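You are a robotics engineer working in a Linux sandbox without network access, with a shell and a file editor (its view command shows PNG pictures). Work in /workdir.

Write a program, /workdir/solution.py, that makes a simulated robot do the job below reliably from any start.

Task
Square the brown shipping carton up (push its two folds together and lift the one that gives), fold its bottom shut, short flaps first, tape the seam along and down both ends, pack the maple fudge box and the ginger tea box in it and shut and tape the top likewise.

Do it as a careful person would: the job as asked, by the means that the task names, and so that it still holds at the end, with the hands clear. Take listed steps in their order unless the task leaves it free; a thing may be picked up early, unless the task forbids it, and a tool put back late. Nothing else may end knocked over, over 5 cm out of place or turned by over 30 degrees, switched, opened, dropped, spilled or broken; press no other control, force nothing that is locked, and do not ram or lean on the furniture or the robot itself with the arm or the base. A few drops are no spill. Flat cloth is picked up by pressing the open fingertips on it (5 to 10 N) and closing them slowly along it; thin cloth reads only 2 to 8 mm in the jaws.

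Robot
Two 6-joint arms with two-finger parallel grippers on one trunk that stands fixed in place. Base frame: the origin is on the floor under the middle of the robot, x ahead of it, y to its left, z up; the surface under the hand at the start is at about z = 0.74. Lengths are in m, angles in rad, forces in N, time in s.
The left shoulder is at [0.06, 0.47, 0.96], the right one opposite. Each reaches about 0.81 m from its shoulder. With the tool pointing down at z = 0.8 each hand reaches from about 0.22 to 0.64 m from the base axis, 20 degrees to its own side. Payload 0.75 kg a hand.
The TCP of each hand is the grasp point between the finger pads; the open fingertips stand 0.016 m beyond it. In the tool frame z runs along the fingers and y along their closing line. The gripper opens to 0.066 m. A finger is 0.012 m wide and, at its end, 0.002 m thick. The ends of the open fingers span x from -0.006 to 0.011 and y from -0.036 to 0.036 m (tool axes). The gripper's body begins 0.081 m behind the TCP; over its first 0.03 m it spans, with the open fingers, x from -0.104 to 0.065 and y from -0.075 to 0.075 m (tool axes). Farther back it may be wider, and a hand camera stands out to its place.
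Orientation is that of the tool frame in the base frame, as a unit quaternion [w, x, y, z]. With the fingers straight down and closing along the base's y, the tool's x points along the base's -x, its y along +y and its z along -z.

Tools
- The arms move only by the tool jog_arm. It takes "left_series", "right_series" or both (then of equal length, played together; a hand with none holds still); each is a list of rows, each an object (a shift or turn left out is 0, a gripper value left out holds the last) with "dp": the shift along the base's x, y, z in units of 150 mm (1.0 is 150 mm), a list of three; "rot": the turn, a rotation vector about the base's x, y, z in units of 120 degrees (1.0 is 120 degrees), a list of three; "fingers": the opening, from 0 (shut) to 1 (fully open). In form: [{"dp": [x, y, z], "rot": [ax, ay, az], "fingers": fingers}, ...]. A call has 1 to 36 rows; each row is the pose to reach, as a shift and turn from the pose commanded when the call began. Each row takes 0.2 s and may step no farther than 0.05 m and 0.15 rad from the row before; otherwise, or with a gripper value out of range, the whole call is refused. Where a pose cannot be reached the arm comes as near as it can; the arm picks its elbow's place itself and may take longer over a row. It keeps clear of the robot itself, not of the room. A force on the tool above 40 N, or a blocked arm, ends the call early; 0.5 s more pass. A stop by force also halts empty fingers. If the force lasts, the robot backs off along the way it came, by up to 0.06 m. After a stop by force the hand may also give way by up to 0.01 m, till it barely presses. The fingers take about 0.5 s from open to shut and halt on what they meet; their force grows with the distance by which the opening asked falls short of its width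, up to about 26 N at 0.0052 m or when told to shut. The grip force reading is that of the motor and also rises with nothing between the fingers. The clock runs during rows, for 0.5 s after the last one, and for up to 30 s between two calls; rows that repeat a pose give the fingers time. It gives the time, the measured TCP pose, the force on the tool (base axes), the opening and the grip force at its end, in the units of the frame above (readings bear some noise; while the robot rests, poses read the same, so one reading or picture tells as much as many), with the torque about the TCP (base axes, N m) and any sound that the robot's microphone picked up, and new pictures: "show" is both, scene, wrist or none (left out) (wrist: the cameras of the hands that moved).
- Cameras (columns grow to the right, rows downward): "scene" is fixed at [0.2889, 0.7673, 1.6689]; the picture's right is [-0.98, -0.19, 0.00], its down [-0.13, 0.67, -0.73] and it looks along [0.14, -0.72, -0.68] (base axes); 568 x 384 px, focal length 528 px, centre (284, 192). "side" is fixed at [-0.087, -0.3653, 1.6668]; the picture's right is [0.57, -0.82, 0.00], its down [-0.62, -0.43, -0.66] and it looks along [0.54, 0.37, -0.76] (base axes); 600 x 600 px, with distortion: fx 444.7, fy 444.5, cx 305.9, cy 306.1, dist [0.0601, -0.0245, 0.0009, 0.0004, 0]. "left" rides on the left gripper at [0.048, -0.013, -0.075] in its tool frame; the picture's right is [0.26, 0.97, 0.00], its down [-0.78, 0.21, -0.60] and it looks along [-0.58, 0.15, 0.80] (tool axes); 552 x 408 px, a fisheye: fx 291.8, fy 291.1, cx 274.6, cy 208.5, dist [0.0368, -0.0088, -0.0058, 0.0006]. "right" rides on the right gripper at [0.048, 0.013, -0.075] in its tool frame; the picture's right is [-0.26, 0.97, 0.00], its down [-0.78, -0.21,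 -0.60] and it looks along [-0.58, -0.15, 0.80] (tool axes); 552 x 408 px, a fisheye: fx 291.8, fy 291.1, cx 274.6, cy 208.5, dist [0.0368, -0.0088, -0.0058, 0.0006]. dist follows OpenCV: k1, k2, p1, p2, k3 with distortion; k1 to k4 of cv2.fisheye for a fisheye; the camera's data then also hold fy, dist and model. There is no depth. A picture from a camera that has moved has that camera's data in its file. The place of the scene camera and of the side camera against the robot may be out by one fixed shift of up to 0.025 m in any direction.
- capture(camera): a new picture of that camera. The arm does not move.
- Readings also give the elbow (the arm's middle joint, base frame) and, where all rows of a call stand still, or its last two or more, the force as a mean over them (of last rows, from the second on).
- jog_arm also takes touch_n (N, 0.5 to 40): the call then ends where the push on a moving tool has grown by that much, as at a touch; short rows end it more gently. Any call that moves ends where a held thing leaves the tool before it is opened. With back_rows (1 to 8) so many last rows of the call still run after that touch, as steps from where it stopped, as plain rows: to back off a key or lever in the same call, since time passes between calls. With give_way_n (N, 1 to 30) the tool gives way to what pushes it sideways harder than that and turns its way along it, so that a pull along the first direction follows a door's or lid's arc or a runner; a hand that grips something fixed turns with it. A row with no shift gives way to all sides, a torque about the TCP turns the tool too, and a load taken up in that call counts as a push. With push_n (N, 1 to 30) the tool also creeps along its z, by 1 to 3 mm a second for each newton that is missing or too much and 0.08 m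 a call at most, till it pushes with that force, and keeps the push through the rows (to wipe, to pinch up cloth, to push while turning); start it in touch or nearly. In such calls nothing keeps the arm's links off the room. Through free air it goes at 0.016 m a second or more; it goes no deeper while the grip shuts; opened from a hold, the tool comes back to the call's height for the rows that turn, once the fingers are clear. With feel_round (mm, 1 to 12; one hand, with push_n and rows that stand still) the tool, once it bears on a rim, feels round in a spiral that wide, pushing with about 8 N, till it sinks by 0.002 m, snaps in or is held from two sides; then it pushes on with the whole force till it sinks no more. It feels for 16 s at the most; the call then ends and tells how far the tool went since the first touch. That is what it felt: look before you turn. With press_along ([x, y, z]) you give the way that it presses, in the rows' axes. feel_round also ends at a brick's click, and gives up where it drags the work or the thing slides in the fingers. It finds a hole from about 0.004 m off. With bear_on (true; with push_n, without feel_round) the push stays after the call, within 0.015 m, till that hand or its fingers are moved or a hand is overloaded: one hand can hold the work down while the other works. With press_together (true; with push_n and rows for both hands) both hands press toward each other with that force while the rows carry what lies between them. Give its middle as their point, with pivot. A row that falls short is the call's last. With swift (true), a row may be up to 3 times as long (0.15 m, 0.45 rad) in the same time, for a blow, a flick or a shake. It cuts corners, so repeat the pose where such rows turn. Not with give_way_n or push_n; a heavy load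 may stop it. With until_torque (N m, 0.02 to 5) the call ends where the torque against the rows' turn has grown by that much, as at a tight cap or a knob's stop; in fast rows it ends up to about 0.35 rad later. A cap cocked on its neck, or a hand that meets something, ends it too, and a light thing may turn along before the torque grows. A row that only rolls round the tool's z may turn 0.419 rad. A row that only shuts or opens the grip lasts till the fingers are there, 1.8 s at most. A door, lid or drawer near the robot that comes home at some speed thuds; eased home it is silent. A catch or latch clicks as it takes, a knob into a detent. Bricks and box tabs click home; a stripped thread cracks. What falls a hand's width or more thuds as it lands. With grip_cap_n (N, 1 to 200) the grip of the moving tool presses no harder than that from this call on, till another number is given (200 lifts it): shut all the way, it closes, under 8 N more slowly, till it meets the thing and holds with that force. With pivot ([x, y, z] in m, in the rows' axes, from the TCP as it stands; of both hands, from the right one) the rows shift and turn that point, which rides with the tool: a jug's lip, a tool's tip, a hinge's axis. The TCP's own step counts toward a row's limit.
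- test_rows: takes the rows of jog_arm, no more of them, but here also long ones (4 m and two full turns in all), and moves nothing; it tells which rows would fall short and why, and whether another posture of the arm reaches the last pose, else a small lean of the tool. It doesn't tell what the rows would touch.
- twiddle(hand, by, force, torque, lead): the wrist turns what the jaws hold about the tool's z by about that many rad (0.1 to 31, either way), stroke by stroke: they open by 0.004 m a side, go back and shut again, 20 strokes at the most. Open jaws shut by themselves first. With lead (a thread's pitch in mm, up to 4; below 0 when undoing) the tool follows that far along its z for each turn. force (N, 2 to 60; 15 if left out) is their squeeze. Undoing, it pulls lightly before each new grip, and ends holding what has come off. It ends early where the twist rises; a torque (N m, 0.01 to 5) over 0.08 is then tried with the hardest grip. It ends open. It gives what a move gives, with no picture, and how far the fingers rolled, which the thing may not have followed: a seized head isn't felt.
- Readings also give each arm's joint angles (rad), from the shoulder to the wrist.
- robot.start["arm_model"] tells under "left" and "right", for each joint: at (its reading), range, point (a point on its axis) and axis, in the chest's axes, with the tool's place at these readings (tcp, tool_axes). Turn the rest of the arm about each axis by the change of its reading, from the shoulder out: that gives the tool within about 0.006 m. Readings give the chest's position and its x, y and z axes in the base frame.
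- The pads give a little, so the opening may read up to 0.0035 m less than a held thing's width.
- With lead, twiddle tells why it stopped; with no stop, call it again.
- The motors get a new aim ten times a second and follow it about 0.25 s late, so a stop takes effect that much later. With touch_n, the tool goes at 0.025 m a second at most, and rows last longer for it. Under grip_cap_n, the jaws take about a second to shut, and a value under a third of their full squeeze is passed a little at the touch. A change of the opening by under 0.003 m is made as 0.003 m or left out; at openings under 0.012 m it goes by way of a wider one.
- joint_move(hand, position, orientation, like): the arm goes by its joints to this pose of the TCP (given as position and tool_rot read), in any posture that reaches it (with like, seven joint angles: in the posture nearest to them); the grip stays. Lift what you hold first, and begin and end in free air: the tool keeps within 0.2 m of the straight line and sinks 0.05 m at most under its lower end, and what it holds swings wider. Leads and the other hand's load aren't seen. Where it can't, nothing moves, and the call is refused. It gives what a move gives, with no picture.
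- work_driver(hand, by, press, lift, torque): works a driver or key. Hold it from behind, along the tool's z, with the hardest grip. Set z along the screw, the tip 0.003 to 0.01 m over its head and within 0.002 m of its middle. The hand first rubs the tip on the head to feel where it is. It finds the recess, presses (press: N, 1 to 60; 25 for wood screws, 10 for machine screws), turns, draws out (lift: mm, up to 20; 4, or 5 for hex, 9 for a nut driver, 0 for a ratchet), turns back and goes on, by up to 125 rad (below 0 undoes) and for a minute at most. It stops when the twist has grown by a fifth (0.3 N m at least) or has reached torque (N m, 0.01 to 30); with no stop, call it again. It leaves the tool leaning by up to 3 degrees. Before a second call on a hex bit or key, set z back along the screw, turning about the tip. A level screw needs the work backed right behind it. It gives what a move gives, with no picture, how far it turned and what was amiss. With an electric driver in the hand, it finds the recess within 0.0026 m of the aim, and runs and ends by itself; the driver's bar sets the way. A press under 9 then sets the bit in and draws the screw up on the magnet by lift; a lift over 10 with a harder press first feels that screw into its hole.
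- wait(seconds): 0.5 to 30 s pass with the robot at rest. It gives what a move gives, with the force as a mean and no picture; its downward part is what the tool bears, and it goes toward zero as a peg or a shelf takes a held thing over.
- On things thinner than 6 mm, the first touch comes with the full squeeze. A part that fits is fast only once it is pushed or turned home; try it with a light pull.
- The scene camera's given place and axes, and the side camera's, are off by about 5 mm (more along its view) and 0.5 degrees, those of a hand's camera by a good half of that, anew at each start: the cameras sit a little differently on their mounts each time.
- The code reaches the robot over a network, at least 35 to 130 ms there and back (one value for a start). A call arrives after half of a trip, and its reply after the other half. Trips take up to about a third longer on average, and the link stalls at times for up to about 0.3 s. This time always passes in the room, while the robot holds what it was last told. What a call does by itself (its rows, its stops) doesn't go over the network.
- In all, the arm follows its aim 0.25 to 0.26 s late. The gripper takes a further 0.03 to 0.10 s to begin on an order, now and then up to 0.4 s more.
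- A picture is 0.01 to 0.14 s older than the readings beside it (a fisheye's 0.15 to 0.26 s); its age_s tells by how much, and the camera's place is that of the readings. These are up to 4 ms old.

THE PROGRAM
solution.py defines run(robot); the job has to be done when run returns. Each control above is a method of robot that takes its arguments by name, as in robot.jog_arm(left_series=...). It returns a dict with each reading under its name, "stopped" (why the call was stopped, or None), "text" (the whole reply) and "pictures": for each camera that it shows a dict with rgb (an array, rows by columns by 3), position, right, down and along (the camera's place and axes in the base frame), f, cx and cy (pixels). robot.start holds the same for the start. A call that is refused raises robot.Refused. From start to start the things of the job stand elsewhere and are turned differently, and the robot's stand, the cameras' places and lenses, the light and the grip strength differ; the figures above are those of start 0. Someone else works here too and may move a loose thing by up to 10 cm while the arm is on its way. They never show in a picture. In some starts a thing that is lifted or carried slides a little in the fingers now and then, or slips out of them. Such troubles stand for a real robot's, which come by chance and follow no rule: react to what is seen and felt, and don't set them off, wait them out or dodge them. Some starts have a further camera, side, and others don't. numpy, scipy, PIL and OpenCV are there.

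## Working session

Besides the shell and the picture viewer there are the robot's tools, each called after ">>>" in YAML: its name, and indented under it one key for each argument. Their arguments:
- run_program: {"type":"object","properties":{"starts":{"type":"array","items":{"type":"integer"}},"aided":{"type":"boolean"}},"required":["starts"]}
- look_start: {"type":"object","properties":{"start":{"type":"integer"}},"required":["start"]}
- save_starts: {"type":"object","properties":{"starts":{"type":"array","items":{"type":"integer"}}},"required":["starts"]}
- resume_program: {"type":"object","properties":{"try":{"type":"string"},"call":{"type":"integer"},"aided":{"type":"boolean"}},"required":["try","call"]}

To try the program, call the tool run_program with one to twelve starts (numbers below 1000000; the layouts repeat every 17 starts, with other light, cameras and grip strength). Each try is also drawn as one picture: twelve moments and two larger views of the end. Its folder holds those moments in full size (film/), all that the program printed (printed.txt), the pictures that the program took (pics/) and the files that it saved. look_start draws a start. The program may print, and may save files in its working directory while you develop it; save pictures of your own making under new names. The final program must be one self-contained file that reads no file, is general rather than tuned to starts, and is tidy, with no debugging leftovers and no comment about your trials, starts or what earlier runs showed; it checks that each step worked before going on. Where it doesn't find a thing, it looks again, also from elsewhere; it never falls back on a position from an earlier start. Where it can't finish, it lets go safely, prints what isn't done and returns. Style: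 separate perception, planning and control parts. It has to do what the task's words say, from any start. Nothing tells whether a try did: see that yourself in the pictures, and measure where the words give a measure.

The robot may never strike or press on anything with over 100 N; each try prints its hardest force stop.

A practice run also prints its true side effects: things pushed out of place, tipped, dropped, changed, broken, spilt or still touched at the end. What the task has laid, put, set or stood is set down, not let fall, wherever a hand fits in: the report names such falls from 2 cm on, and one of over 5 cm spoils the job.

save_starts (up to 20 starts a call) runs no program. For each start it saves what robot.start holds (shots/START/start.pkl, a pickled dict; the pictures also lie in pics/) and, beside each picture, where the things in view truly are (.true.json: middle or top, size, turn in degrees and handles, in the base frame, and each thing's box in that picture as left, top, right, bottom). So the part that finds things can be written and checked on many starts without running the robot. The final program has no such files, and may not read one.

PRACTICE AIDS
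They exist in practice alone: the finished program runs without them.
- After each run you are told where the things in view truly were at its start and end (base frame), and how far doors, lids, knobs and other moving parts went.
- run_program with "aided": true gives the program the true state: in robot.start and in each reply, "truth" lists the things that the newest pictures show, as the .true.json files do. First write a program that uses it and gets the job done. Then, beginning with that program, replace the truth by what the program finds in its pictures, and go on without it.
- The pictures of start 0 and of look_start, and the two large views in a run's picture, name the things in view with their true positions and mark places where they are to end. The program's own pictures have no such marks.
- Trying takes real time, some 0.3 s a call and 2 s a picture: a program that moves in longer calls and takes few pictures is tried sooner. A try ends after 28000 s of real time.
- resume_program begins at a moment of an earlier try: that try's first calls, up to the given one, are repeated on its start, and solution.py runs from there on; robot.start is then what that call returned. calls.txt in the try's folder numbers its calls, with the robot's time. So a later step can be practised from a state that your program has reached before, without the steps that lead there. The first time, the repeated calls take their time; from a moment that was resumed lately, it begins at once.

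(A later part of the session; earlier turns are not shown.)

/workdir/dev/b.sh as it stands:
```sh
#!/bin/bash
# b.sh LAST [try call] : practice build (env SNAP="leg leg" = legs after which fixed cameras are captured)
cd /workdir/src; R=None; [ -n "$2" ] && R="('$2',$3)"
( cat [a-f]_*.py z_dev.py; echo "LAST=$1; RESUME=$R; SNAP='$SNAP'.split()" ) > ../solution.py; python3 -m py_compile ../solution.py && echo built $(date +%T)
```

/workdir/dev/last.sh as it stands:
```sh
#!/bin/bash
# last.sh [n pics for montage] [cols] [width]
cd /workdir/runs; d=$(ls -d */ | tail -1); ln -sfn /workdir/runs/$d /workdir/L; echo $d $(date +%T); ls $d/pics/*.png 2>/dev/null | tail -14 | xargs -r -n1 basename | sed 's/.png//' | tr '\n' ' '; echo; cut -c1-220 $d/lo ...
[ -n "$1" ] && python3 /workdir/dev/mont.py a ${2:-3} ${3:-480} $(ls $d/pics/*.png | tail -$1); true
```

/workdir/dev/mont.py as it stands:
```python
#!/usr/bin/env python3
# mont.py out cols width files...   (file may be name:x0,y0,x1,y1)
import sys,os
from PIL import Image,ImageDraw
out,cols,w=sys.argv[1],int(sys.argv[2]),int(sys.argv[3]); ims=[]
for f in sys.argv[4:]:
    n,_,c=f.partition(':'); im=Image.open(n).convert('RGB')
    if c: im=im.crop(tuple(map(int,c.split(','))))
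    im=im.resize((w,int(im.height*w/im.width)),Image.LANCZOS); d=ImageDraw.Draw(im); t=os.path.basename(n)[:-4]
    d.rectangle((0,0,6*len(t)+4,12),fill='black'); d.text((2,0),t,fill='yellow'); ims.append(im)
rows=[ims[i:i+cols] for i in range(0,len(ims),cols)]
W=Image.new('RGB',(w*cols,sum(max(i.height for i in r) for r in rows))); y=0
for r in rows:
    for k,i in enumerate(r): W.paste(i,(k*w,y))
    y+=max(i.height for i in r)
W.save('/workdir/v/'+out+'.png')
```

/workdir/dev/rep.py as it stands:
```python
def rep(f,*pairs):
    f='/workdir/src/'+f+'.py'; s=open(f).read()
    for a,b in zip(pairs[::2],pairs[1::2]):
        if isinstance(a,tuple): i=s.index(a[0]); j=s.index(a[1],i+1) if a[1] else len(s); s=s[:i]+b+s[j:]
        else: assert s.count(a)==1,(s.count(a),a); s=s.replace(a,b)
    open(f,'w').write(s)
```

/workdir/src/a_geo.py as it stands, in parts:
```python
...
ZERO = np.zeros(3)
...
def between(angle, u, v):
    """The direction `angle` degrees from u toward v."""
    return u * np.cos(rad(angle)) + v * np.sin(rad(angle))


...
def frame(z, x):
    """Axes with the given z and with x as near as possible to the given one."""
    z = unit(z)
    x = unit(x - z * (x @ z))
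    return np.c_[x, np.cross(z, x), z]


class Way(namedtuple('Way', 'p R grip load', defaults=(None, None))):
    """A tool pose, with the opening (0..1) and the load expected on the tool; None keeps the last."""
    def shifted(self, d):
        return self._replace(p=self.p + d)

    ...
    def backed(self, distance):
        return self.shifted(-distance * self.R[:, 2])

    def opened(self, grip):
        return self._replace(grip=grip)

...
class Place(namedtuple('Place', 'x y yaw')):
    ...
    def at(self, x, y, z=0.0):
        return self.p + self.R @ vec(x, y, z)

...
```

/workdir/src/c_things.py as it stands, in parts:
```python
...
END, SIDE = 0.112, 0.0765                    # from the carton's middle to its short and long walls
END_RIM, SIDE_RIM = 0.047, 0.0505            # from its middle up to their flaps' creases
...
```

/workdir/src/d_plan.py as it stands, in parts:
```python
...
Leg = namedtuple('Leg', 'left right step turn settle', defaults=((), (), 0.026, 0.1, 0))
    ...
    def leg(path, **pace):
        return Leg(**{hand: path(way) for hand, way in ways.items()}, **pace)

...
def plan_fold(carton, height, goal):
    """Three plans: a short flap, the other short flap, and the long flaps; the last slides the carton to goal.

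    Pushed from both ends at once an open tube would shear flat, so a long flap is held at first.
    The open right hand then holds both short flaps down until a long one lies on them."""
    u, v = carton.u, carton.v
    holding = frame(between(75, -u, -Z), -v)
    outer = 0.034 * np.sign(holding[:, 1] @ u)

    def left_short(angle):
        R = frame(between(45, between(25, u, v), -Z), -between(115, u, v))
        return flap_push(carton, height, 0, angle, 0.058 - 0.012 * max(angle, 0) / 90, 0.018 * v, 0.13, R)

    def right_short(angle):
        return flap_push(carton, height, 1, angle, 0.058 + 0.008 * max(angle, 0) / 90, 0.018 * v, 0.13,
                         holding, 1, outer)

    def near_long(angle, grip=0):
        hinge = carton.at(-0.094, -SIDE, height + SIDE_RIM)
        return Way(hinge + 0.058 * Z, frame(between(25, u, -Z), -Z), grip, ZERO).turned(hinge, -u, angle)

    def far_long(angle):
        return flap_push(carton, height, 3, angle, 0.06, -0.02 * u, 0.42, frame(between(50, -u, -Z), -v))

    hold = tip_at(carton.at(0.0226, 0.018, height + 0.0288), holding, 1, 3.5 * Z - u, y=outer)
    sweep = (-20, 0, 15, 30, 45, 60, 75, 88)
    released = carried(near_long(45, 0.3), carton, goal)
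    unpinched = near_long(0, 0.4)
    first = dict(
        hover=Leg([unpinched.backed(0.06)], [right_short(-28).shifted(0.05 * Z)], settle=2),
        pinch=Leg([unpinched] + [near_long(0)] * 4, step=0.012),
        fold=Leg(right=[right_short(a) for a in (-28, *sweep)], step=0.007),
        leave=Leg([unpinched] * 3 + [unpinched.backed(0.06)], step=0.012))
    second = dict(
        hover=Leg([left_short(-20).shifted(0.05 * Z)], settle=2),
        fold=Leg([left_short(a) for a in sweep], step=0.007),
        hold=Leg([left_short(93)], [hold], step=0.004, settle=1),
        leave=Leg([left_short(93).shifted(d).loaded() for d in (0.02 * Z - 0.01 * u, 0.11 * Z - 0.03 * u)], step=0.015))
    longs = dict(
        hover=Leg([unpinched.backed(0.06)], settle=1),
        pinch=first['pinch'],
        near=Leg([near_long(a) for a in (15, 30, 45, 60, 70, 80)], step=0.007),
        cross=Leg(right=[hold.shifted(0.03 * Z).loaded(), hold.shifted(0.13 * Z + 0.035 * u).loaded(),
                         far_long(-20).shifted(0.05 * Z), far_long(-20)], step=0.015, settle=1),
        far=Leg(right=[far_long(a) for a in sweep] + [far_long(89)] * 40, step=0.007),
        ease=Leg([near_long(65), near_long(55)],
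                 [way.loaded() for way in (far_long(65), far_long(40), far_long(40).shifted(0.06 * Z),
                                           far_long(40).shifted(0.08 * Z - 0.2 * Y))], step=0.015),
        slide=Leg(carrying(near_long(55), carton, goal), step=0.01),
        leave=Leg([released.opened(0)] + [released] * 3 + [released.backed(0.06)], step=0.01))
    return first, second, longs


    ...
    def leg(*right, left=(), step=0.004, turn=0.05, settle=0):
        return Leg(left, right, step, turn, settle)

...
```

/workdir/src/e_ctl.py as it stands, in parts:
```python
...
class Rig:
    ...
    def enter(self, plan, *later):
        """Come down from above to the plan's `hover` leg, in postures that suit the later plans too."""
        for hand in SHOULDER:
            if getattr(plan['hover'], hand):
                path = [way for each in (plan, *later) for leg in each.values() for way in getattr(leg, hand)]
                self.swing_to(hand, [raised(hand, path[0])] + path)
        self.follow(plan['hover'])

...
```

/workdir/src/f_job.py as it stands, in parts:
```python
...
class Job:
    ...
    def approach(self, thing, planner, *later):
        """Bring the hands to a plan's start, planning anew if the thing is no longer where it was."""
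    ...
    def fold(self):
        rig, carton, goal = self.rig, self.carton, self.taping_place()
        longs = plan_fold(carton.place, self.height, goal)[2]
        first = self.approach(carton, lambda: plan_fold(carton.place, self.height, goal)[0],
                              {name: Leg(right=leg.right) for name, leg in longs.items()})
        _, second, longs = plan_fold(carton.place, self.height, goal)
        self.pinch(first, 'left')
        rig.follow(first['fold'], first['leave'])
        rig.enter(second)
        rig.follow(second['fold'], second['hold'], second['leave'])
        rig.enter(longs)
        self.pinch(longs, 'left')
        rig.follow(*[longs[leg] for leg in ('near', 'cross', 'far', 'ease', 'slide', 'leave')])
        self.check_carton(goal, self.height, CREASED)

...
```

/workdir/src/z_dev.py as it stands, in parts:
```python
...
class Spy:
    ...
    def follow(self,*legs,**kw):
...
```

```bash
cd /workdir/dev; ./last.sh 3
```

```text
056_start4/ 18:27:17
089_right 095_right 106_left 107_right 113_left 114_right 135_left 136_right 142_right 151_left 152_right 159_left 160_right 162_scene 
STEP 0 survey call 0 t 0
  see w90 53 red 0.03 (459,-554) -11.8 s0.71 [('(457,-556)', -12.0)]
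  see w90 58 white 0.22 (678,-234) -90.8 s0.50 []
  cal (-1,1,-5,2,7,34) (0,1,-1) (-4,2,-1)
  cal (-11,1,-2,34,12,-8) (1,-2,1) (-2,-1,1)
STEP 1 clear_tray call 58 t 65
   approach 62 (-1,-3,0) -0.2 (47) 
    63 pinch l(1,0,1)g3.8 C(446,-200,746) az-91 w2 b t 
    64 slide l(1,-13,1)g3.8  
    65 leave l(0,2,-1)g26.8  
  see w90 70 green 0.03 (453,385) 41.8 s0.75 [('(456,385)', -138.0)]
STEP 2 align_carton call 70 t 88
  see w90 75 brown 0.03 (444,-198) -91.7 s0.78 
   approach 80 (0,2,0) -0.1 (34) 
    81 press r(1,0,1)g32.8 C(446,-200,746) az-92 w2 b t 
    82 slide r(6,-4,1)g32.9 C(440,-127,746) az-91 w2 b t 
    83 leave r(-1,1,-3)g32.9  
  see w90 90 brown 0.03 (438,-126) -90.7 s0.77 
STEP 3 square call 90 t 115
   approach 96 (0,-2,0) -0.0 (55,46) 
    98 lower l(0,0,0)g0.0 r(-1,0,0)g10.4  
    99 touch l(5,5,2)g0.0 r(0,0,1)g10.4  
    100 push l(18,17,2)g0.0 r(11,-25,-2)g9.2 C(450,-112,768) az-90 w18 b t 
    102 lift l(12,11,3)g0.0 r(5,-4,7)g10.8 C(443,-35,820) az-89 w96 b t 
    103 ease l(11,10,0)g0.0 r(5,-1,11)g11.2 C(444,-24,818) az-89 w105 b t 
    104 clear l(0,0,-2)g0.0 C(440,-22,816) az-87 w106 b t 
    106 bend r(1,4,6)g11.0 C(439,6,796) az-88 w135 b t 
    107 leave r(0,0,-2)g10.4 C(440,-52,818) az-89 w91 b t 
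  see w93 114 brown 0.03 (438,-55) -88.9 s0.66 
STEP 4 stand call 114 t 170
   approach 119 (-3,-1,0) 0.5 (47) 
    120 pinch r(1,3,5)g3.8 C(439,-50,818) az-89 w93 b(0,0,0,-6) t 
    121 tip r(4,-4,-1)g2.5 C(416,-57,866) az-90 w89 b t(0,0,1,0) 
    122 leave r(1,-2,-2)g33.5  
  see w89 128 brown 0.03 (414,-55) -90.1 s0.61 
   check_carton 128 (0,0,0) 0.1 (65,58) (0,3,0,0)
STEP 5 fold call 128 t 205
   approach 135 (-1,1,0) -0.0 (45,47) (0,3,0,0)
    136 pinch l(0,-2,-1)g0.0 C(396,-84,866) az-78 w89 b(1,0,0,0) t(0,0,1,0) 
FAIL the fingers closed beside the edge they were to pinch
```

View /workdir/v/a.png

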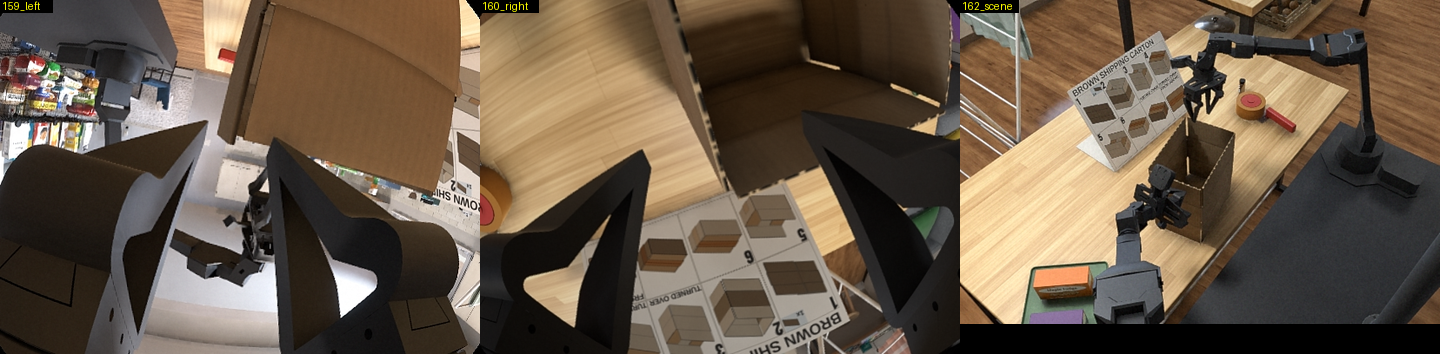

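```bash
cd /workdir/dev; python3 - <<'E'
from rep import rep
rep('d_plan',"""    first = dict(
        hover=Leg([unpinched.backed(0.06)], [right_short(-28).shifted(0.05 * Z)], settle=2),
        pinch=Leg([unpinched] + [near_long(0)] * 4, step=0.012),
        fold=Leg(right=[right_short(a) for a in (-28, *sweep)], step=0.007),
        leave=Leg([unpinched] * 3 + [unpinched.backed(0.06)], step=0.012))
""","""    brace = Way(carton.at(-0.06, -SIDE, height + SIDE_RIM + 0.066), frame(between(60, u, -Z), -Z), 0.4, ZERO)
    first = dict(
        hover=Leg([brace.backed(0.06)], [right_short(-28).shifted(0.05 * Z)], settle=2),
        pinch=Leg([brace] + [brace.opened(0)] * 4, step=0.012),
        fold=Leg(right=[right_short(a) for a in (-28, *sweep)], step=0.007),
        leave=Leg([brace] * 3 + [brace.backed(0.06)], step=0.012))
""","pinch=first['pinch'],","pinch=Leg([unpinched] + [near_long(0)] * 4, step=0.012),")
E
SNAP="far_press near_wall" ./b.sh 99 056_start4 128; cat ../runs/056_start4/calls.txt | sed -n '125,131p'
```

```text
built 18:27:45
125 203.7 s jog_arm
126 204.7 s wait
127 204.8 s capture
128 204.9 s capture
129 214.3 s joint_move
130 215.6 s joint_move
131 217.4 s jog_arm
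```

>>> resume_program:
  try: "056_start4"
  call: 128
  aided: true

```text
start 4: the program ran to its end; ended at 248 s after 23 calls; force stops 0; side effects: parcel tray was pushed out of place; parcel left bottom is still touched; parcel right bottom is still touched; parcel front bottom is still touched; picture: runs/057_start4/film.png
truly, at the start (base frame, m): brown shipping carton middle [0.447, -0.125, 0.742], turned -91.0 degrees; maple fudge box middle [0.535, 0.16, 0.78], turned -136.0 degrees; brown shipping carton inside top [0.403, -0.124, 0.818], turned -91.0 degrees; ginger tea box middle [0.454, 0.244, 0.779], turned -136.0 degrees; treat tray middle [0.492, 0.204, 0.745], turned -136.0 degrees; brown shipping carton back bottom flap middle [0.355, -0.273, 0.751], turned to 0.0 degrees (shut 90.0, open 0.0); brown shipping carton front bottom flap middle [0.359, -0.123, 0.742], turned to 0.0 degrees (shut 90.0, open 0.0); brown shipping carton left bottom flap middle [0.363, -0.088, 0.748], turned to 0.0 degrees (shut 90.0, open 0.0); brown shipping carton right bottom flap middle [0.358, -0.308, 0.744], turned to -0.0 degrees (shut 90.0, open 0.0); brown shipping carton back wall middle [0.444, -0.275, 0.751], turned to 178.0 degrees (shut 90.0, open 0.0); brown shipping carton left wall middle [0.448, -0.09, 0.748], turned to 2.0 degrees (shut 90.0, open 0.0); brown shipping carton right wall middle [0.443, -0.311, 0.744], turned to 2.0 degrees (shut 90.0, open 0.0); brown shipping carton left top flap middle [0.533, -0.092, 0.748], turned to 0.0 degrees (shut 90.0, open 0.0); brown shipping carton back top flap middle [0.532, -0.277, 0.751], turned to 0.0 degrees (shut 90.0, open 0.0); brown shipping carton front top flap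 middle [0.536, -0.128, 0.742], turned to 0.0 degrees (shut 90.0, open 0.0); brown shipping carton right top flap middle [0.528, -0.312, 0.744], turned to -0.0 degrees (shut 90.0, open 0.0)
truly, at the end (base frame, m): brown shipping carton middle [0.313, 0.017, 0.866], turned -77.0 degrees; maple fudge box middle [0.497, 0.339, 0.78], turned -138.0 degrees; brown shipping carton inside top [0.388, 0.033, 0.911], turned -77.0 degrees; ginger tea box middle [0.419, 0.426, 0.779], turned -138.0 degrees; brown shipping carton front bottom flap middle [0.312, 0.017, 0.955], turned to -0.6 degrees (shut 90.0, open 0.0); brown shipping carton right bottom flap middle [0.411, -0.073, 0.951], turned to 4.6 degrees (shut 90.0, open 0.0); brown shipping carton right wall middle [0.412, -0.076, 0.866], turned to 90.0 degrees (shut 90.0, open 0.0); brown shipping carton left bottom flap middle [0.369, 0.119, 0.942], turned to 40.1 degrees (shut 90.0, open 0.0); brown shipping carton back bottom flap middle [0.462, 0.05, 0.955], turned to 0.4 degrees (shut 90.0, open 0.0); brown shipping carton back wall middle [0.463, 0.05, 0.866], turned to 90.0 degrees (shut 90.0, open 0.0); brown shipping carton right top flap middle [0.412, -0.076, 0.782], turned to -0.0 degrees (shut 90.0, open 0.0); brown shipping carton left wall middle [0.363, 0.143, 0.866], turned to 90.0 degrees (shut 90.0, open 0.0); brown shipping carton back top flap middle [0.463, 0.051, 0.778], turned to -0.5 degrees (shut 90.0, open 0.0); brown shipping carton front top flap middle [0.314, 0.017, 0.778], turned to 1.9 degrees (shut 90.0, open 0.0); brown shipping carton left top flap middle [0.363, 0.143, 0.782], turned to -0.0 degrees (shut 90.0, open 0.0); carton leaflet middle [0.777, -0.246, 0.873], turned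 -91.0 degrees
truly, parts that move: brown shipping carton back bottom flap turns from 90 (shut) to 0 (open) degrees: 0 at the start, -6.3 to 0.5 on the way, 0.4 at the end; brown shipping carton front bottom flap turns from 90 (shut) to 0 (open) degrees: 0 at the start, -0.6 to 0.5 on the way, -0.6 at the end; brown shipping carton left bottom flap turns from 90 (shut) to 0 (open) degrees: 0 at the start, 0 to 62.3 on the way, 40.1 at the end; brown shipping carton right bottom flap turns from 90 (shut) to 0 (open) degrees: -0 at the start, -0 to 9.8 on the way, 4.6 at the end; brown shipping carton back wall turns from 90 (shut) to 0 (open) degrees: 178 at the start, 45 to 178 on the way, 90 at the end; brown shipping carton left wall turns from 90 (shut) to 0 (open) degrees: 2 at the start, 2 to 135 on the way, 90 at the end; brown shipping carton right wall turns from 90 (shut) to 0 (open) degrees: 2 at the start, 2 to 135 on the way, 90 at the end; brown shipping carton left top flap turns from 90 (shut) to 0 (open) degrees: 0 at the start, 0 to 0 on the way, -0 at the end
```

```bash
cd /workdir/dev; ./last.sh 6
```

```text
057_start4/ 18:31:50
153_right 161_left 162_right 180_scene 
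STEP 5 fold call 128 t 0
   approach 136 (0,0,0) 0.5 (54,43) (0,3,0,0)
    137 pinch l(2,1,1)g2.3 C(416,-58,866) az-90 w89 b t(0,0,1,0) 
    138 fold r(4,-7,-4)g66.1 C(403,-15,866) az-90 w123 b(0,2,0,0) t(0,0,1,0) 
    139 leave l(3,2,2)g26.5 C(393,13,866) az-87 w93 b(0,2,0,0) t(0,0,1,0) 
    144 fold l(1,-4,14)g0.0 C(394,20,869) az-85 w92 b(48,1,0,0) t(0,0,4,0) 
    146 hold l(0,-3,8)g0.0 r(3,-5,-4)g66.1 C(399,24,867) az-81 w92 b(62,10,0,0) t(0,0,4,0) 
    147 leave l(1,4,-7)g0.0 C(395,35,866) az-81 w92 b(32,4,0,0) t(0,0,2,0) 
    150 pinch l(2,1,3)g0.0 C(388,34,866) az-77 w90 b(40,5,-1,0) t(0,0,2,0) 
FAIL the fingers closed beside the edge they were to pinch
```

```bash
cd /workdir/dev; grep -n "def shut" -A26 st.py | cut -c1-230
```

```text
75:def shut(b):
76-    m,u,f=upright(b)
77-    RL=framex(cs(45,cs(25,u,f),-Z),-cs(115,u,f)); RH=framex(cs(75,-u,-Z),-f); RR=framex(cs(50,-u,-Z),-f)
78-    yr=.034*np.sign(RH[:,1]@u)
79-    Ls=lambda a:touch(onflap(m,-u,.112,.047,a,.058-.012*max(a,0)/90,.018*f,.13),RL)
80-    Rs=lambda a:touch(onflap(m,u,.112,.047,a,.058+.008*max(a,0)/90,.018*f,.13),RH,1,yr)
81-    hold=tip(m+.018*f+.0226*u+(.0488-.018-.002)*Z,RH,yr,1,x=0,F=3.5*Z-u)
82-    Lf=lambda a:touch(onflap(m,-f,.0765,.0505,a,.06,-.04*u,.42),RL)
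83-    Rb=lambda a:touch(onflap(m,f,.0765,.0505,a,.06,.03*u,.42),RR)
84-    b.enter('left',[up(Ls(-20),.05*Z),Ls(0),Ls(90),Lf(-20),Lf(90)]); b.enter('right',[up(Rs(-20),.05*Z),Rs(0),hold,Rb(-20),Rb(90)])
85-    b.go(left=[up(Ls(-20),.05*Z)]*2+[Ls(-20)],right=[up(Rs(-20),.05*Z)]*2+[Rs(-20)],step=.015,settle=2)
86-    for L in([0,15,30,45],[60,75,88]): b.go(left=[Ls(a) for a in L],right=[Rs(a) for a in L],step=.007); C(b)
87-    b.go(left=Ls(93),right=hold,step=.004,settle=1); C(b)
88-    b.go(left=[free(up(Ls(93),.02*Z-.01*u)),free(up(Ls(93),.11*Z-.03*u))],step=.015); C(b); b.cap('scene'); print('calls',b.n)
89-    longs(b)
90-def turn(P,c,w): Q=rv(w); return (c+Q@(P[0]-c),Q@P[1],*P[2:])
91-def longs(b,m2=A(.41,-.075,0),az=-4):
92-    m,u,f=upright(b); H=m+.0505*Z-.0765*f; R=framex(cs(25,u,-Z),-Z); RR=framex(cs(50,-u,-Z),-f)
93-    Lf=lambda a,g=None,d=0:turn((H+.058*Z-.094*u-d*R[:,2],R,g),H,-np.cross(f,Z)*rad(a))
94-    Rb=lambda a:touch(onflap(m,f,.0765,.0505,a,.06,-.02*u,.42),RR)
95-    yaw=rad(az)-np.arctan2(u[1],u[0]); mv=lambda P,k:up(turn(P,m,Z*yaw*k),k*(m2-m)*A(1,1,0))
96-    b.enter('left',[Lf(0,.4,.07),Lf(0),Lf(80)]+[mv(Lf(55),k) for k in(0,.5,1)]); b.go(left=[Lf(0,.4,.05)]*2,settle=1); b.go(left=[Lf(0)]+[Lf(0,0)]*3,step=.012); C(b)
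97-    for L in([15,30,45],[60,70,80]): b.go(left=[Lf(a) for a in L],step=.007); C(b)
98-    b.cap('scene'); hold=b.R.aim+(1,)
99-    b.go(right=[free(up(hold,.03*Z)),free(up(hold,.13*Z+.02*u)),up(Rb(-20),.05*Z),Rb(-20)],step=.015,settle=1); C(b)
100-    for L in([0,15,30,45],[60,75,89]): b.go(right=[Rb(a) for a in L],step=.007); C(b)
101-    b.wait(8); b.cap('scene'); C(b)
```

```bash
cd /workdir/dev; python3 - <<'E'
from rep import rep
rep('d_plan',('    """Three plans: a short flap','    The open right hand then'),'''    """Two plans, for the short flaps and for the long ones; the second also slides the carton to goal.

    An open tube shears easily, so the short flaps are pushed at once, in one line.
''',("    brace = Way(","        hold=Leg("),"""    shorts = dict(
        hover=Leg([left_short(-28).shifted(0.05 * Z)], [right_short(-28).shifted(0.05 * Z)], settle=1),
        lower=Leg([left_short(-22)], [right_short(-22)], step=0.015, settle=1),
        fold=Leg([left_short(a) for a in sweep], [right_short(a) for a in sweep], step=0.007),
""","return first, second, longs","return shorts, longs")
rep('f_job',("        longs = plan_fold(","        rig.enter(longs)"),"""        longs = plan_fold(carton.place, self.height, goal)[1]
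        shorts = self.approach(carton, lambda: plan_fold(carton.place, self.height, goal)[0],
                               {name: Leg(right=leg.right) for name, leg in longs.items()})
        longs = plan_fold(carton.place, self.height, goal)[1]
        rig.follow(*list(shorts.values())[1:])
""")
E
SNAP="far_press near_wall" ./b.sh 99 056_start4 128
```

```text
built 18:38:34
```

>>> resume_program:
  try: "056_start4"
  call: 128
  aided: true

```text
start 4: the program ran to its end; ended at 305 s after 48 calls; force stops 0; side effects: parcel tray was pushed out of place; picture: runs/058_start4/film.png
truly, at the start (base frame, m): brown shipping carton middle [0.447, -0.125, 0.742], turned -91.0 degrees; maple fudge box middle [0.535, 0.16, 0.78], turned -136.0 degrees; brown shipping carton inside top [0.403, -0.124, 0.818], turned -91.0 degrees; ginger tea box middle [0.454, 0.244, 0.779], turned -136.0 degrees; treat tray middle [0.492, 0.204, 0.745], turned -136.0 degrees; brown shipping carton back bottom flap middle [0.355, -0.273, 0.751], turned to 0.0 degrees (shut 90.0, open 0.0); brown shipping carton front bottom flap middle [0.359, -0.123, 0.742], turned to 0.0 degrees (shut 90.0, open 0.0); brown shipping carton left bottom flap middle [0.363, -0.088, 0.748], turned to 0.0 degrees (shut 90.0, open 0.0); brown shipping carton right bottom flap middle [0.358, -0.308, 0.744], turned to -0.0 degrees (shut 90.0, open 0.0); brown shipping carton back wall middle [0.444, -0.275, 0.751], turned to 178.0 degrees (shut 90.0, open 0.0); brown shipping carton left wall middle [0.448, -0.09, 0.748], turned to 2.0 degrees (shut 90.0, open 0.0); brown shipping carton right wall middle [0.443, -0.311, 0.744], turned to 2.0 degrees (shut 90.0, open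 0.0); brown shipping carton left top flap middle [0.533, -0.092, 0.748], turned to 0.0 degrees (shut 90.0, open 0.0); brown shipping carton back top flap middle [0.532, -0.277, 0.751], turned to 0.0 degrees (shut 90.0, open 0.0); brown shipping carton front top flap middle [0.536, -0.128, 0.742], turned to 0.0 degrees (shut 90.0, open 0.0); brown shipping carton right top flap middle [0.528, -0.312, 0.744], turned to -0.0 degrees (shut 90.0, open 0.0)
truly, at the end (base frame, m): brown shipping carton middle [0.428, -0.151, 0.866], turned -4.0 degrees; maple fudge box middle [0.497, 0.339, 0.78], turned -138.0 degrees; ginger tea box middle [0.419, 0.426, 0.779], turned -138.0 degrees; brown shipping carton back bottom flap middle [0.439, -0.025, 0.944], turned to 45.6 degrees (shut 90.0, open 0.0); brown shipping carton front bottom flap middle [0.429, -0.125, 0.945], turned to 42.3 degrees (shut 90.0, open 0.0); brown shipping carton back wall middle [0.44, 0.002, 0.866], turned to 91.3 degrees (shut 90.0, open 0.0); brown shipping carton left bottom flap middle [0.36, -0.07, 0.915], turned to 87.5 degrees (shut 90.0, open 0.0); brown shipping carton right bottom flap middle [0.508, -0.078, 0.915], turned to 87.7 degrees (shut 90.0, open 0.0); brown shipping carton left wall middle [0.322, -0.067, 0.866], turned to 88.7 degrees (shut 90.0, open 0.0); brown shipping carton right wall middle [0.546, -0.081, 0.866], turned to 88.7 degrees (shut 90.0, open 0.0); brown shipping carton back top flap middle [0.44, 0.003, 0.778], turned to -0.1 degrees (shut 90.0, open 0.0); red tape gun middle [0.677, -0.337, 0.769], turned 103.0 degrees; brown shipping carton front top flap middle [0.428, -0.15, 0.778], turned to 1.4 degrees (shut 90.0, open 0.0); brown shipping carton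 left top flap middle [0.322, -0.067, 0.782], turned to 0.0 degrees (shut 90.0, open 0.0); carton leaflet middle [0.807, -0.248, 0.873], turned -84.0 degrees; treat tray middle [0.456, 0.385, 0.745], turned -138.0 degrees
truly, parts that move: brown shipping carton back bottom flap turns from 90 (shut) to 0 (open) degrees: 0 at the start, -0.2 to 80.2 on the way, 45.6 at the end; brown shipping carton front bottom flap turns from 90 (shut) to 0 (open) degrees: 0 at the start, -0.1 to 74.7 on the way, 42.3 at the end; brown shipping carton left bottom flap turns from 90 (shut) to 0 (open) degrees: 0 at the start, 0 to 97.4 on the way, 87.5 at the end; brown shipping carton right bottom flap turns from 90 (shut) to 0 (open) degrees: -0 at the start, -0 to 101.5 on the way, 87.7 at the end; brown shipping carton back wall turns from 90 (shut) to 0 (open) degrees: 178 at the start, 90.8 to 178 on the way, 91.3 at the end; brown shipping carton left wall turns from 90 (shut) to 0 (open) degrees: 2 at the start, 2 to 89.2 on the way, 88.7 at the end; brown shipping carton right wall turns from 90 (shut) to 0 (open) degrees: 2 at the start, 2 to 89.2 on the way, 88.7 at the end; brown shipping carton left top flap turns from 90 (shut) to 0 (open) degrees: 0 at the start, 0 to 0 on the way, 0 at the end
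```

```bash
cd /workdir/dev; ./last.sh 6
```

```text
058_start4/ 18:40:50
154_right 160_left 161_right 190_left 191_right 194_right 201_right 204_right 209_scene 
STEP 5 fold call 128 t 0
   approach 135 (0,1,0) 0.1 (47,49) (0,3,0,0)
    137 lower l(0,0,-1)g0.0 r(1,1,0)g66.1 C(416,-57,866) az-90 w89 b t(0,0,1,0) 
    138 fold l(7,5,0)g0.0 r(4,-5,-4)g66.1 C(414,-55,866) az-88 w87 b(88,90,0,0) t(0,0,3,-2) 
    140 hold l(-1,2,0)g0.0 r(2,-2,-1)g65.7 C(414,-55,866) az-88 w87 b(93,96,0,0) t(0,0,3,-2) 
    141 leave l(-1,0,2)g0.0 C(414,-55,866) az-88 w87 b(90,95,0,0) t(0,0,3,-2) 
    145 pinch l(-1,-3,1)g2.5 C(415,-56,866) az-88 w87 b(88,93,0,0) t(0,0,1,-1) 
    146 near l(-1,-1,6)g2.7 C(414,-54,866) az-89 w87 b(89,91,75,0) t(0,0,1,-1) 
    148 cross r(-1,2,0)g0.0 C(415,-54,867) az-89 w87 b(89,88,75,0) t(0,0,1,0) 
    150 far r(5,-2,6)g0.0 C(410,-56,866) az-90 w87 b(89,89,75,80) t(0,0,3,-1) 
    151 ease l(-2,-2,2)g2.3 r(-1,1,1)g0.0 C(411,-56,866) az-90 w88 b(88,88,54,46) t(0,0,2,0) 
    152 slide l(-2,-1,1)g2.3 C(434,-74,866) az-4 w88 b(88,88,54,46) t(0,0,1,0) 
    153 leave l(-2,-1,-2)g19.4 C(434,-74,866) az-4 w88 b(88,88,42,46) t(0,0,1,0) 
  see w90 160 brown 0.03 (431,-72) -3.8 s0.64 
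   check_carton 160 (0,0,0) -0.4 (72,63) (90,87,42,45)
STEP 6 take_gun call 160 t 278
  see w90 163 red 0.03 (460,-554) -11.6 s0.73 [('(457,-556)', -12.0)]
   approach 169 (1,-1,0) -0.3 (74) 
    170 grasp r(2,-1,0)g21.8  slip(-5,-1,0)
    173 lift r(3,1,1)g21.8  slip(-5,0,3)
    174 hang r(4,1,1)g21.8  slip(-7,4,4)
STEP 7 close_seam call 174 t 302
    ! 175 heard: thud | stopped in row 9 (right hand): the held thing left the tool; the commanded pose is now the measured one
    175 bring r(0,0,0)g0.0  
FAIL a move ended early (stopped in row 9 (right hand): the held thing left the tool; the commanded pose is now the measured one)
```

```bash
cd /workdir/L; ls film; python3 ../../dev/mont.py a 3 480 $(ls film/*.png | tail -4) pics/204_right.png pics/209_scene.png; cd /workdir/dev; grep -n "def take_gun" -B14 -A16 st.py | cut -c1-260; grep -n "def tape" -A12 st.py | cut -c1-260
```

```text
00_205s.png
01_218s.png
02_230s.png
03_230s.png
04_242s.png
05_256s.png
06_271s.png
07_287s.png
08_303s.png
09_303s.png
10_305s.png
11_305s.png
97-    for L in([15,30,45],[60,70,80]): b.go(left=[Lf(a) for a in L],step=.007); C(b)
98-    b.cap('scene'); hold=b.R.aim+(1,)
99-    b.go(right=[free(up(hold,.03*Z)),free(up(hold,.13*Z+.02*u)),up(Rb(-20),.05*Z),Rb(-20)],step=.015,settle=1); C(b)
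100-    for L in([0,15,30,45],[60,75,89]): b.go(right=[Rb(a) for a in L],step=.007); C(b)
101-    b.wait(8); b.cap('scene'); C(b)
102-    b.go(left=[Lf(65),Lf(55)],right=[free(Rb(a)) for a in(65,40)]+[free(up(Rb(40),.06*Z)),up(free(Rb(40)),.08*Z-.2*Y)],step=.015)
103-    b.go(left=[mv(Lf(55),k) for k in np.linspace(0,1,7)]+[mv(P,1) for P in(Lf(45),Lf(45,.3),Lf(45,.3),Lf(45,.3,.06))]+[up(mv(Lf(45,.3,.06),1),.05*Z)],step=.01); look(b); C(b); print('calls',b.n)
104-GW=4.5; COM=A(.02,-.005,0); ROLLER=A(.1415,-.0505,0); GP=A(-.055,-.017,.004); GR=framex(cs(90,X,-Z),-X)
105-def gun_at(c,d,lean,F=np.zeros(3)):
106-    gx=-cs(lean,Z,d); gy=-cs(lean,d,-Z); G=np.c_[gx,gy,np.cross(gx,gy)]; return c+G@(GP-ROLLER),G@GR,0,np.r_[F-GW*Z,np.cross(G@(ROLLER-GP),F)+np.cross(G@(COM-GP),-GW*Z)]
107-def Gs(b):
108-    p,R=b.R.pose; G=R@GR.T; g=b.T['red tape gun']
109-    J=jac('right',b.R.q); Jp=lambda r:J[:3]+np.cross(J[3:].T,G@(r-GP)).T; sg=A(.25,.8,.84,.15,.5,.04); F=np.linalg.lstsq(Jp(ROLLER).T/sg[:,None],(b.R.tau+GW*Jp(COM)[2])/sg,rcond=None)[0]
110-    print('    G F',np.round(F,1),'t6 %.2f g%.1f'%(b.R.tau[5],1e3*b.R.gap),'roller',mm(p+G@(ROLLER-GP)),'slip',mm(G.T@(A(*g['centre'])-p+G@GP)) if 'red tape gun' in b.fresh else '?',{k:v for k,v in b.T.items() if 'tape' in k and 'gun' not in k} or '')
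111:def take_gun(b,then):
112-    g=b.T['red tape gun']; c=A(*g['centre']); G=Rz(rad(g['yaw'])); P=(c+G@GP,G@GR,0,0*Z); e=c+G@A(0,-.05,-.029)
113-    path=[turn(P,e,G[:,0]*rad(a))[:3]+(-2*Z,) for a in(20,40,62)]+[up(turn(P,e,G[:,0]*rad(85)),.08*Z)[:3]+(-5*Z,),gun_at(A(c[0]+.03,c[1]+.05,.85),-G[:,0],20)]
114-    b.enter('right',[up(P,.09*Z),P]+path+then); b.go(right=[grip(up(P,.05*Z),.8)]*2,settle=2); b.go(right=[grip(P,.8)]+[P]*4,step=.012); Gs(b)
115-    b.go(right=path[:4],step=.012,astep=.07); look(b); Gs(b); b.go(right=path[4:]+then[:1]); look(b); Gs(b)
116-def via(az,pitch,waz=20): R=framex(cs(pitch,cs(az,X,Y),-Z),Z); return SH['right']+.27*cs(waz,X,Y)+.29*Z+.2*R[:,2],R,0
117-VIA=[via(55,15,5),via(20,27),via(0,15,40)]
118-def spin(b,m2,ang):
119-    m,u,f=upright(b); P={}
120-    for h,s in(('left',-1),('right',1)):
121-        def pose(k,d,s=s):
122-            Q=Rz(rad(ang*k)); R=framex(cs(50,-s*cs(60+30*k,X,-Y),-Z),Z)
123-            return tip(m+(m2-m)*k+Q@(s*.085*u+s*(.0815+d)*f)+.04*Z,R,g=0,x=0,F=0*Z)
124-        P[h]=[up(pose(0,.03),.1*Z),pose(0,.02)]+[pose(k,0) for k in np.linspace(0,1,7)]+[pose(1,.02),up(pose(1,.03),.1*Z)]; b.enter(h,P[h])
125-    S=lambda i,j:{h:P[h][i:j] for h in P}
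126-    b.go(**S(0,2),step=.02,settle=1); b.go(**S(2,9),step=.008); b.go(**S(9,11)); look(b); C(b)
127-def tape(b):
127:def tape(b):
128-    m,u,f=upright(b); d=-u; E=m+.0523*Z-.114*d; g0=b.T['red tape gun']; GP[0]=-.055
129-    def W(x,z,lean=0,F=0*Z,ph=0): P=gun_at(E+x*d+z*Z,d,lean,F); return (P[0],P[1]@Rz(rad(ph)),*P[2:])
130-    take_gun(b,[up(W(-.035,.03),-.2*Y),W(-.035,-.03),W(0,.012),W(.2,.012,25),W(.24,-.05,55)])
131-    R=framex(cs(50,-d,-Z),-Z); Lp=lambda z,g,F:tip(m+(.0523+z)*Z+.075*d,R,g=g,x=.005,F=F*Z)
132-    b.enter('left',[Lp(.1,1,0),Lp(0,1,0)]); b.go(left=[Lp(.07,1,0)]*2,settle=1)
133-    b.go(left=[Lp(.045,1,0),Lp(.02,1,8),Lp(.008,.8,11),Lp(0.001,.45,13)],step=.006); look(b); C(b); m,u,f=upright(b); d=-u; E=m+.0523*Z-.114*d; print(mm(E))
134-    b.go(right=[W(-.03,.03,0),W(-.025,-.045,-3)],step=.015,settle=2); Gs(b); print('calls',b.n); P=b.L.aim+(None,)
135-    b.go(right=[W(-.012,-.045,-3,-3*d),W(-.012,-.045,-3,-6*d,22)],left=[P+(13*Z,),P+(13*Z+3*d,)],step=.003,astep=.05); Gs(b); b.cap('scene')
136-    b.go(right=W(-.012,-.002,-3,-6*d,22),step=.004); Gs(b)
137-    b.go(right=[W(-.012,-.002,-3,-3*d,2),W(-.012,.016,-3,-3*d)],left=P+(13*Z,),step=.003,astep=.05); Gs(b); GP[0]-=.004
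138-    b.go(right=[W(.006,.012,0,6*Z),W(.1,.012,3,7*Z)],step=.005); Gs(b)
139-    b.go(left=[free(P),up(P,.04*Z),up(P,.04*Z),up(P,.05*Z+.2*f)],step=.015); C(b); print('calls',b.n)
```

View /workdir/v/a.png

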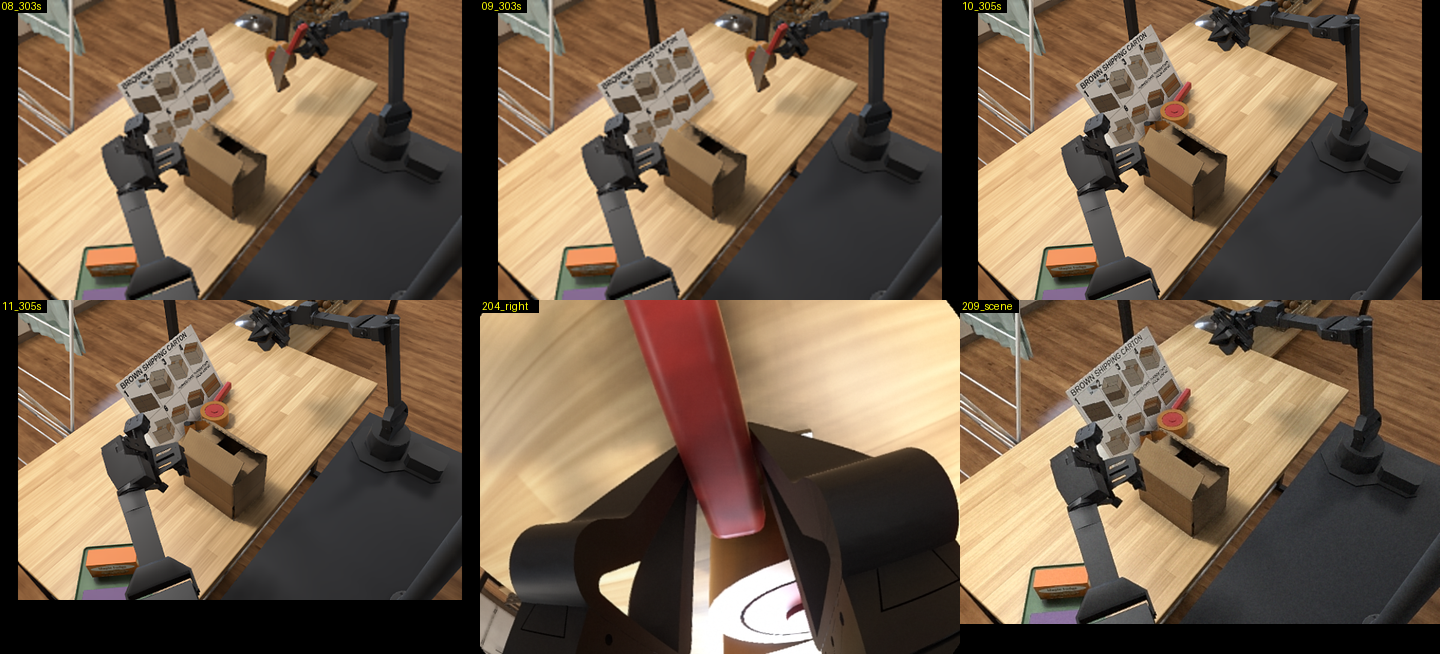

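```bash
cd /workdir/dev; SNAP="far_press near_wall" ./b.sh 99 058_start4 160
```

```text
built 18:46:33
```

>>> resume_program:
  try: "058_start4"
  call: 160
  aided: true

```text
start 4: the program ran to its end; ended at 780 s after 250 calls; force stops 0; side effects: none; picture: runs/059_start4/film.png
truly, at the start (base frame, m): brown shipping carton middle [0.447, -0.125, 0.742], turned -91.0 degrees; maple fudge box middle [0.535, 0.16, 0.78], turned -136.0 degrees; brown shipping carton inside top [0.403, -0.124, 0.818], turned -91.0 degrees; ginger tea box middle [0.454, 0.244, 0.779], turned -136.0 degrees; treat tray middle [0.492, 0.204, 0.745], turned -136.0 degrees; brown shipping carton back bottom flap middle [0.355, -0.273, 0.751], turned to 0.0 degrees (shut 90.0, open 0.0); brown shipping carton front bottom flap middle [0.359, -0.123, 0.742], turned to 0.0 degrees (shut 90.0, open 0.0); brown shipping carton left bottom flap middle [0.363, -0.088, 0.748], turned to 0.0 degrees (shut 90.0, open 0.0); brown shipping carton right bottom flap middle [0.358, -0.308, 0.744], turned to -0.0 degrees (shut 90.0, open 0.0); brown shipping carton back wall middle [0.444, -0.275, 0.751], turned to 178.0 degrees (shut 90.0, open 0.0); brown shipping carton left wall middle [0.448, -0.09, 0.748], turned to 2.0 degrees (shut 90.0, open 0.0); brown shipping carton right wall middle [0.443, -0.311, 0.744], turned to 2.0 degrees (shut 90.0, open 0.0); brown shipping carton left top flap middle [0.533, -0.092, 0.748], turned to 0.0 degrees (shut 90.0, open 0.0); brown shipping carton back top flap middle [0.532, -0.277, 0.751], turned to 0.0 degrees (shut 90.0, open 0.0); brown shipping carton front top flap middle [0.536, -0.128, 0.742], turned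 to 0.0 degrees (shut 90.0, open 0.0); brown shipping carton right top flap middle [0.528, -0.312, 0.744], turned to -0.0 degrees (shut 90.0, open 0.0)
truly, at the end (base frame, m): brown shipping carton middle [0.428, -0.154, 0.792], turned 174.0 degrees; maple fudge box middle [0.433, -0.048, 0.783], turned 174.0 degrees; ginger tea box middle [0.43, -0.115, 0.782], turned 174.0 degrees; treat tray middle [0.498, 0.222, 0.745], turned -135.0 degrees; brown shipping carton back top flap middle [0.438, -0.039, 0.843], turned to 90.3 degrees (shut 90.0, open 0.0); brown shipping carton front top flap middle [0.432, -0.116, 0.843], turned to 90.3 degrees (shut 90.0, open 0.0); brown shipping carton back wall middle [0.442, -0.001, 0.792], turned to 91.1 degrees (shut 90.0, open 0.0); brown shipping carton right top flap middle [0.362, -0.069, 0.839], turned to 90.0 degrees (shut 90.0, open 0.0); brown shipping carton left top flap middle [0.508, -0.086, 0.839], turned to 90.0 degrees (shut 90.0, open 0.0); brown shipping carton right wall middle [0.324, -0.066, 0.792], turned to 88.9 degrees (shut 90.0, open 0.0); brown shipping carton back bottom flap middle [0.438, -0.039, 0.742], turned to 90.0 degrees (shut 90.0, open 0.0); brown shipping carton left wall middle [0.546, -0.09, 0.792], turned to 88.9 degrees (shut 90.0, open 0.0); brown shipping carton front bottom flap middle [0.432, -0.116, 0.742], turned to 90.0 degrees (shut 90.0, open 0.0); brown shipping carton right bottom flap middle [0.362, -0.069, 0.745], turned to 89.7 degrees (shut 90.0, open 0.0)
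truly, parts that move: brown shipping carton back bottom flap turns from 90 (shut) to 0 (open) degrees: 0 at the start, -0.2 to 90.3 on the way, 90 at the end; brown shipping carton front bottom flap turns from 90 (shut) to 0 (open) degrees: 0 at the start, -0.1 to 90.3 on the way, 90 at the end; brown shipping carton left bottom flap turns from 90 (shut) to 0 (open) degrees: 0 at the start, 0 to 97.4 on the way, 89.7 at the end; brown shipping carton right bottom flap turns from 90 (shut) to 0 (open) degrees: -0 at the start, -0 to 101.5 on the way, 89.7 at the end; brown shipping carton back wall turns from 90 (shut) to 0 (open) degrees: 178 at the start, 90.8 to 178 on the way, 91.1 at the end; brown shipping carton left wall turns from 90 (shut) to 0 (open) degrees: 2 at the start, 2 to 89.2 on the way, 88.9 at the end; brown shipping carton right wall turns from 90 (shut) to 0 (open) degrees: 2 at the start, 2 to 89.2 on the way, 88.9 at the end; brown shipping carton left top flap turns from 90 (shut) to 0 (open) degrees: 0 at the start, 0 to 100.1 on the way, 90 at the end
```

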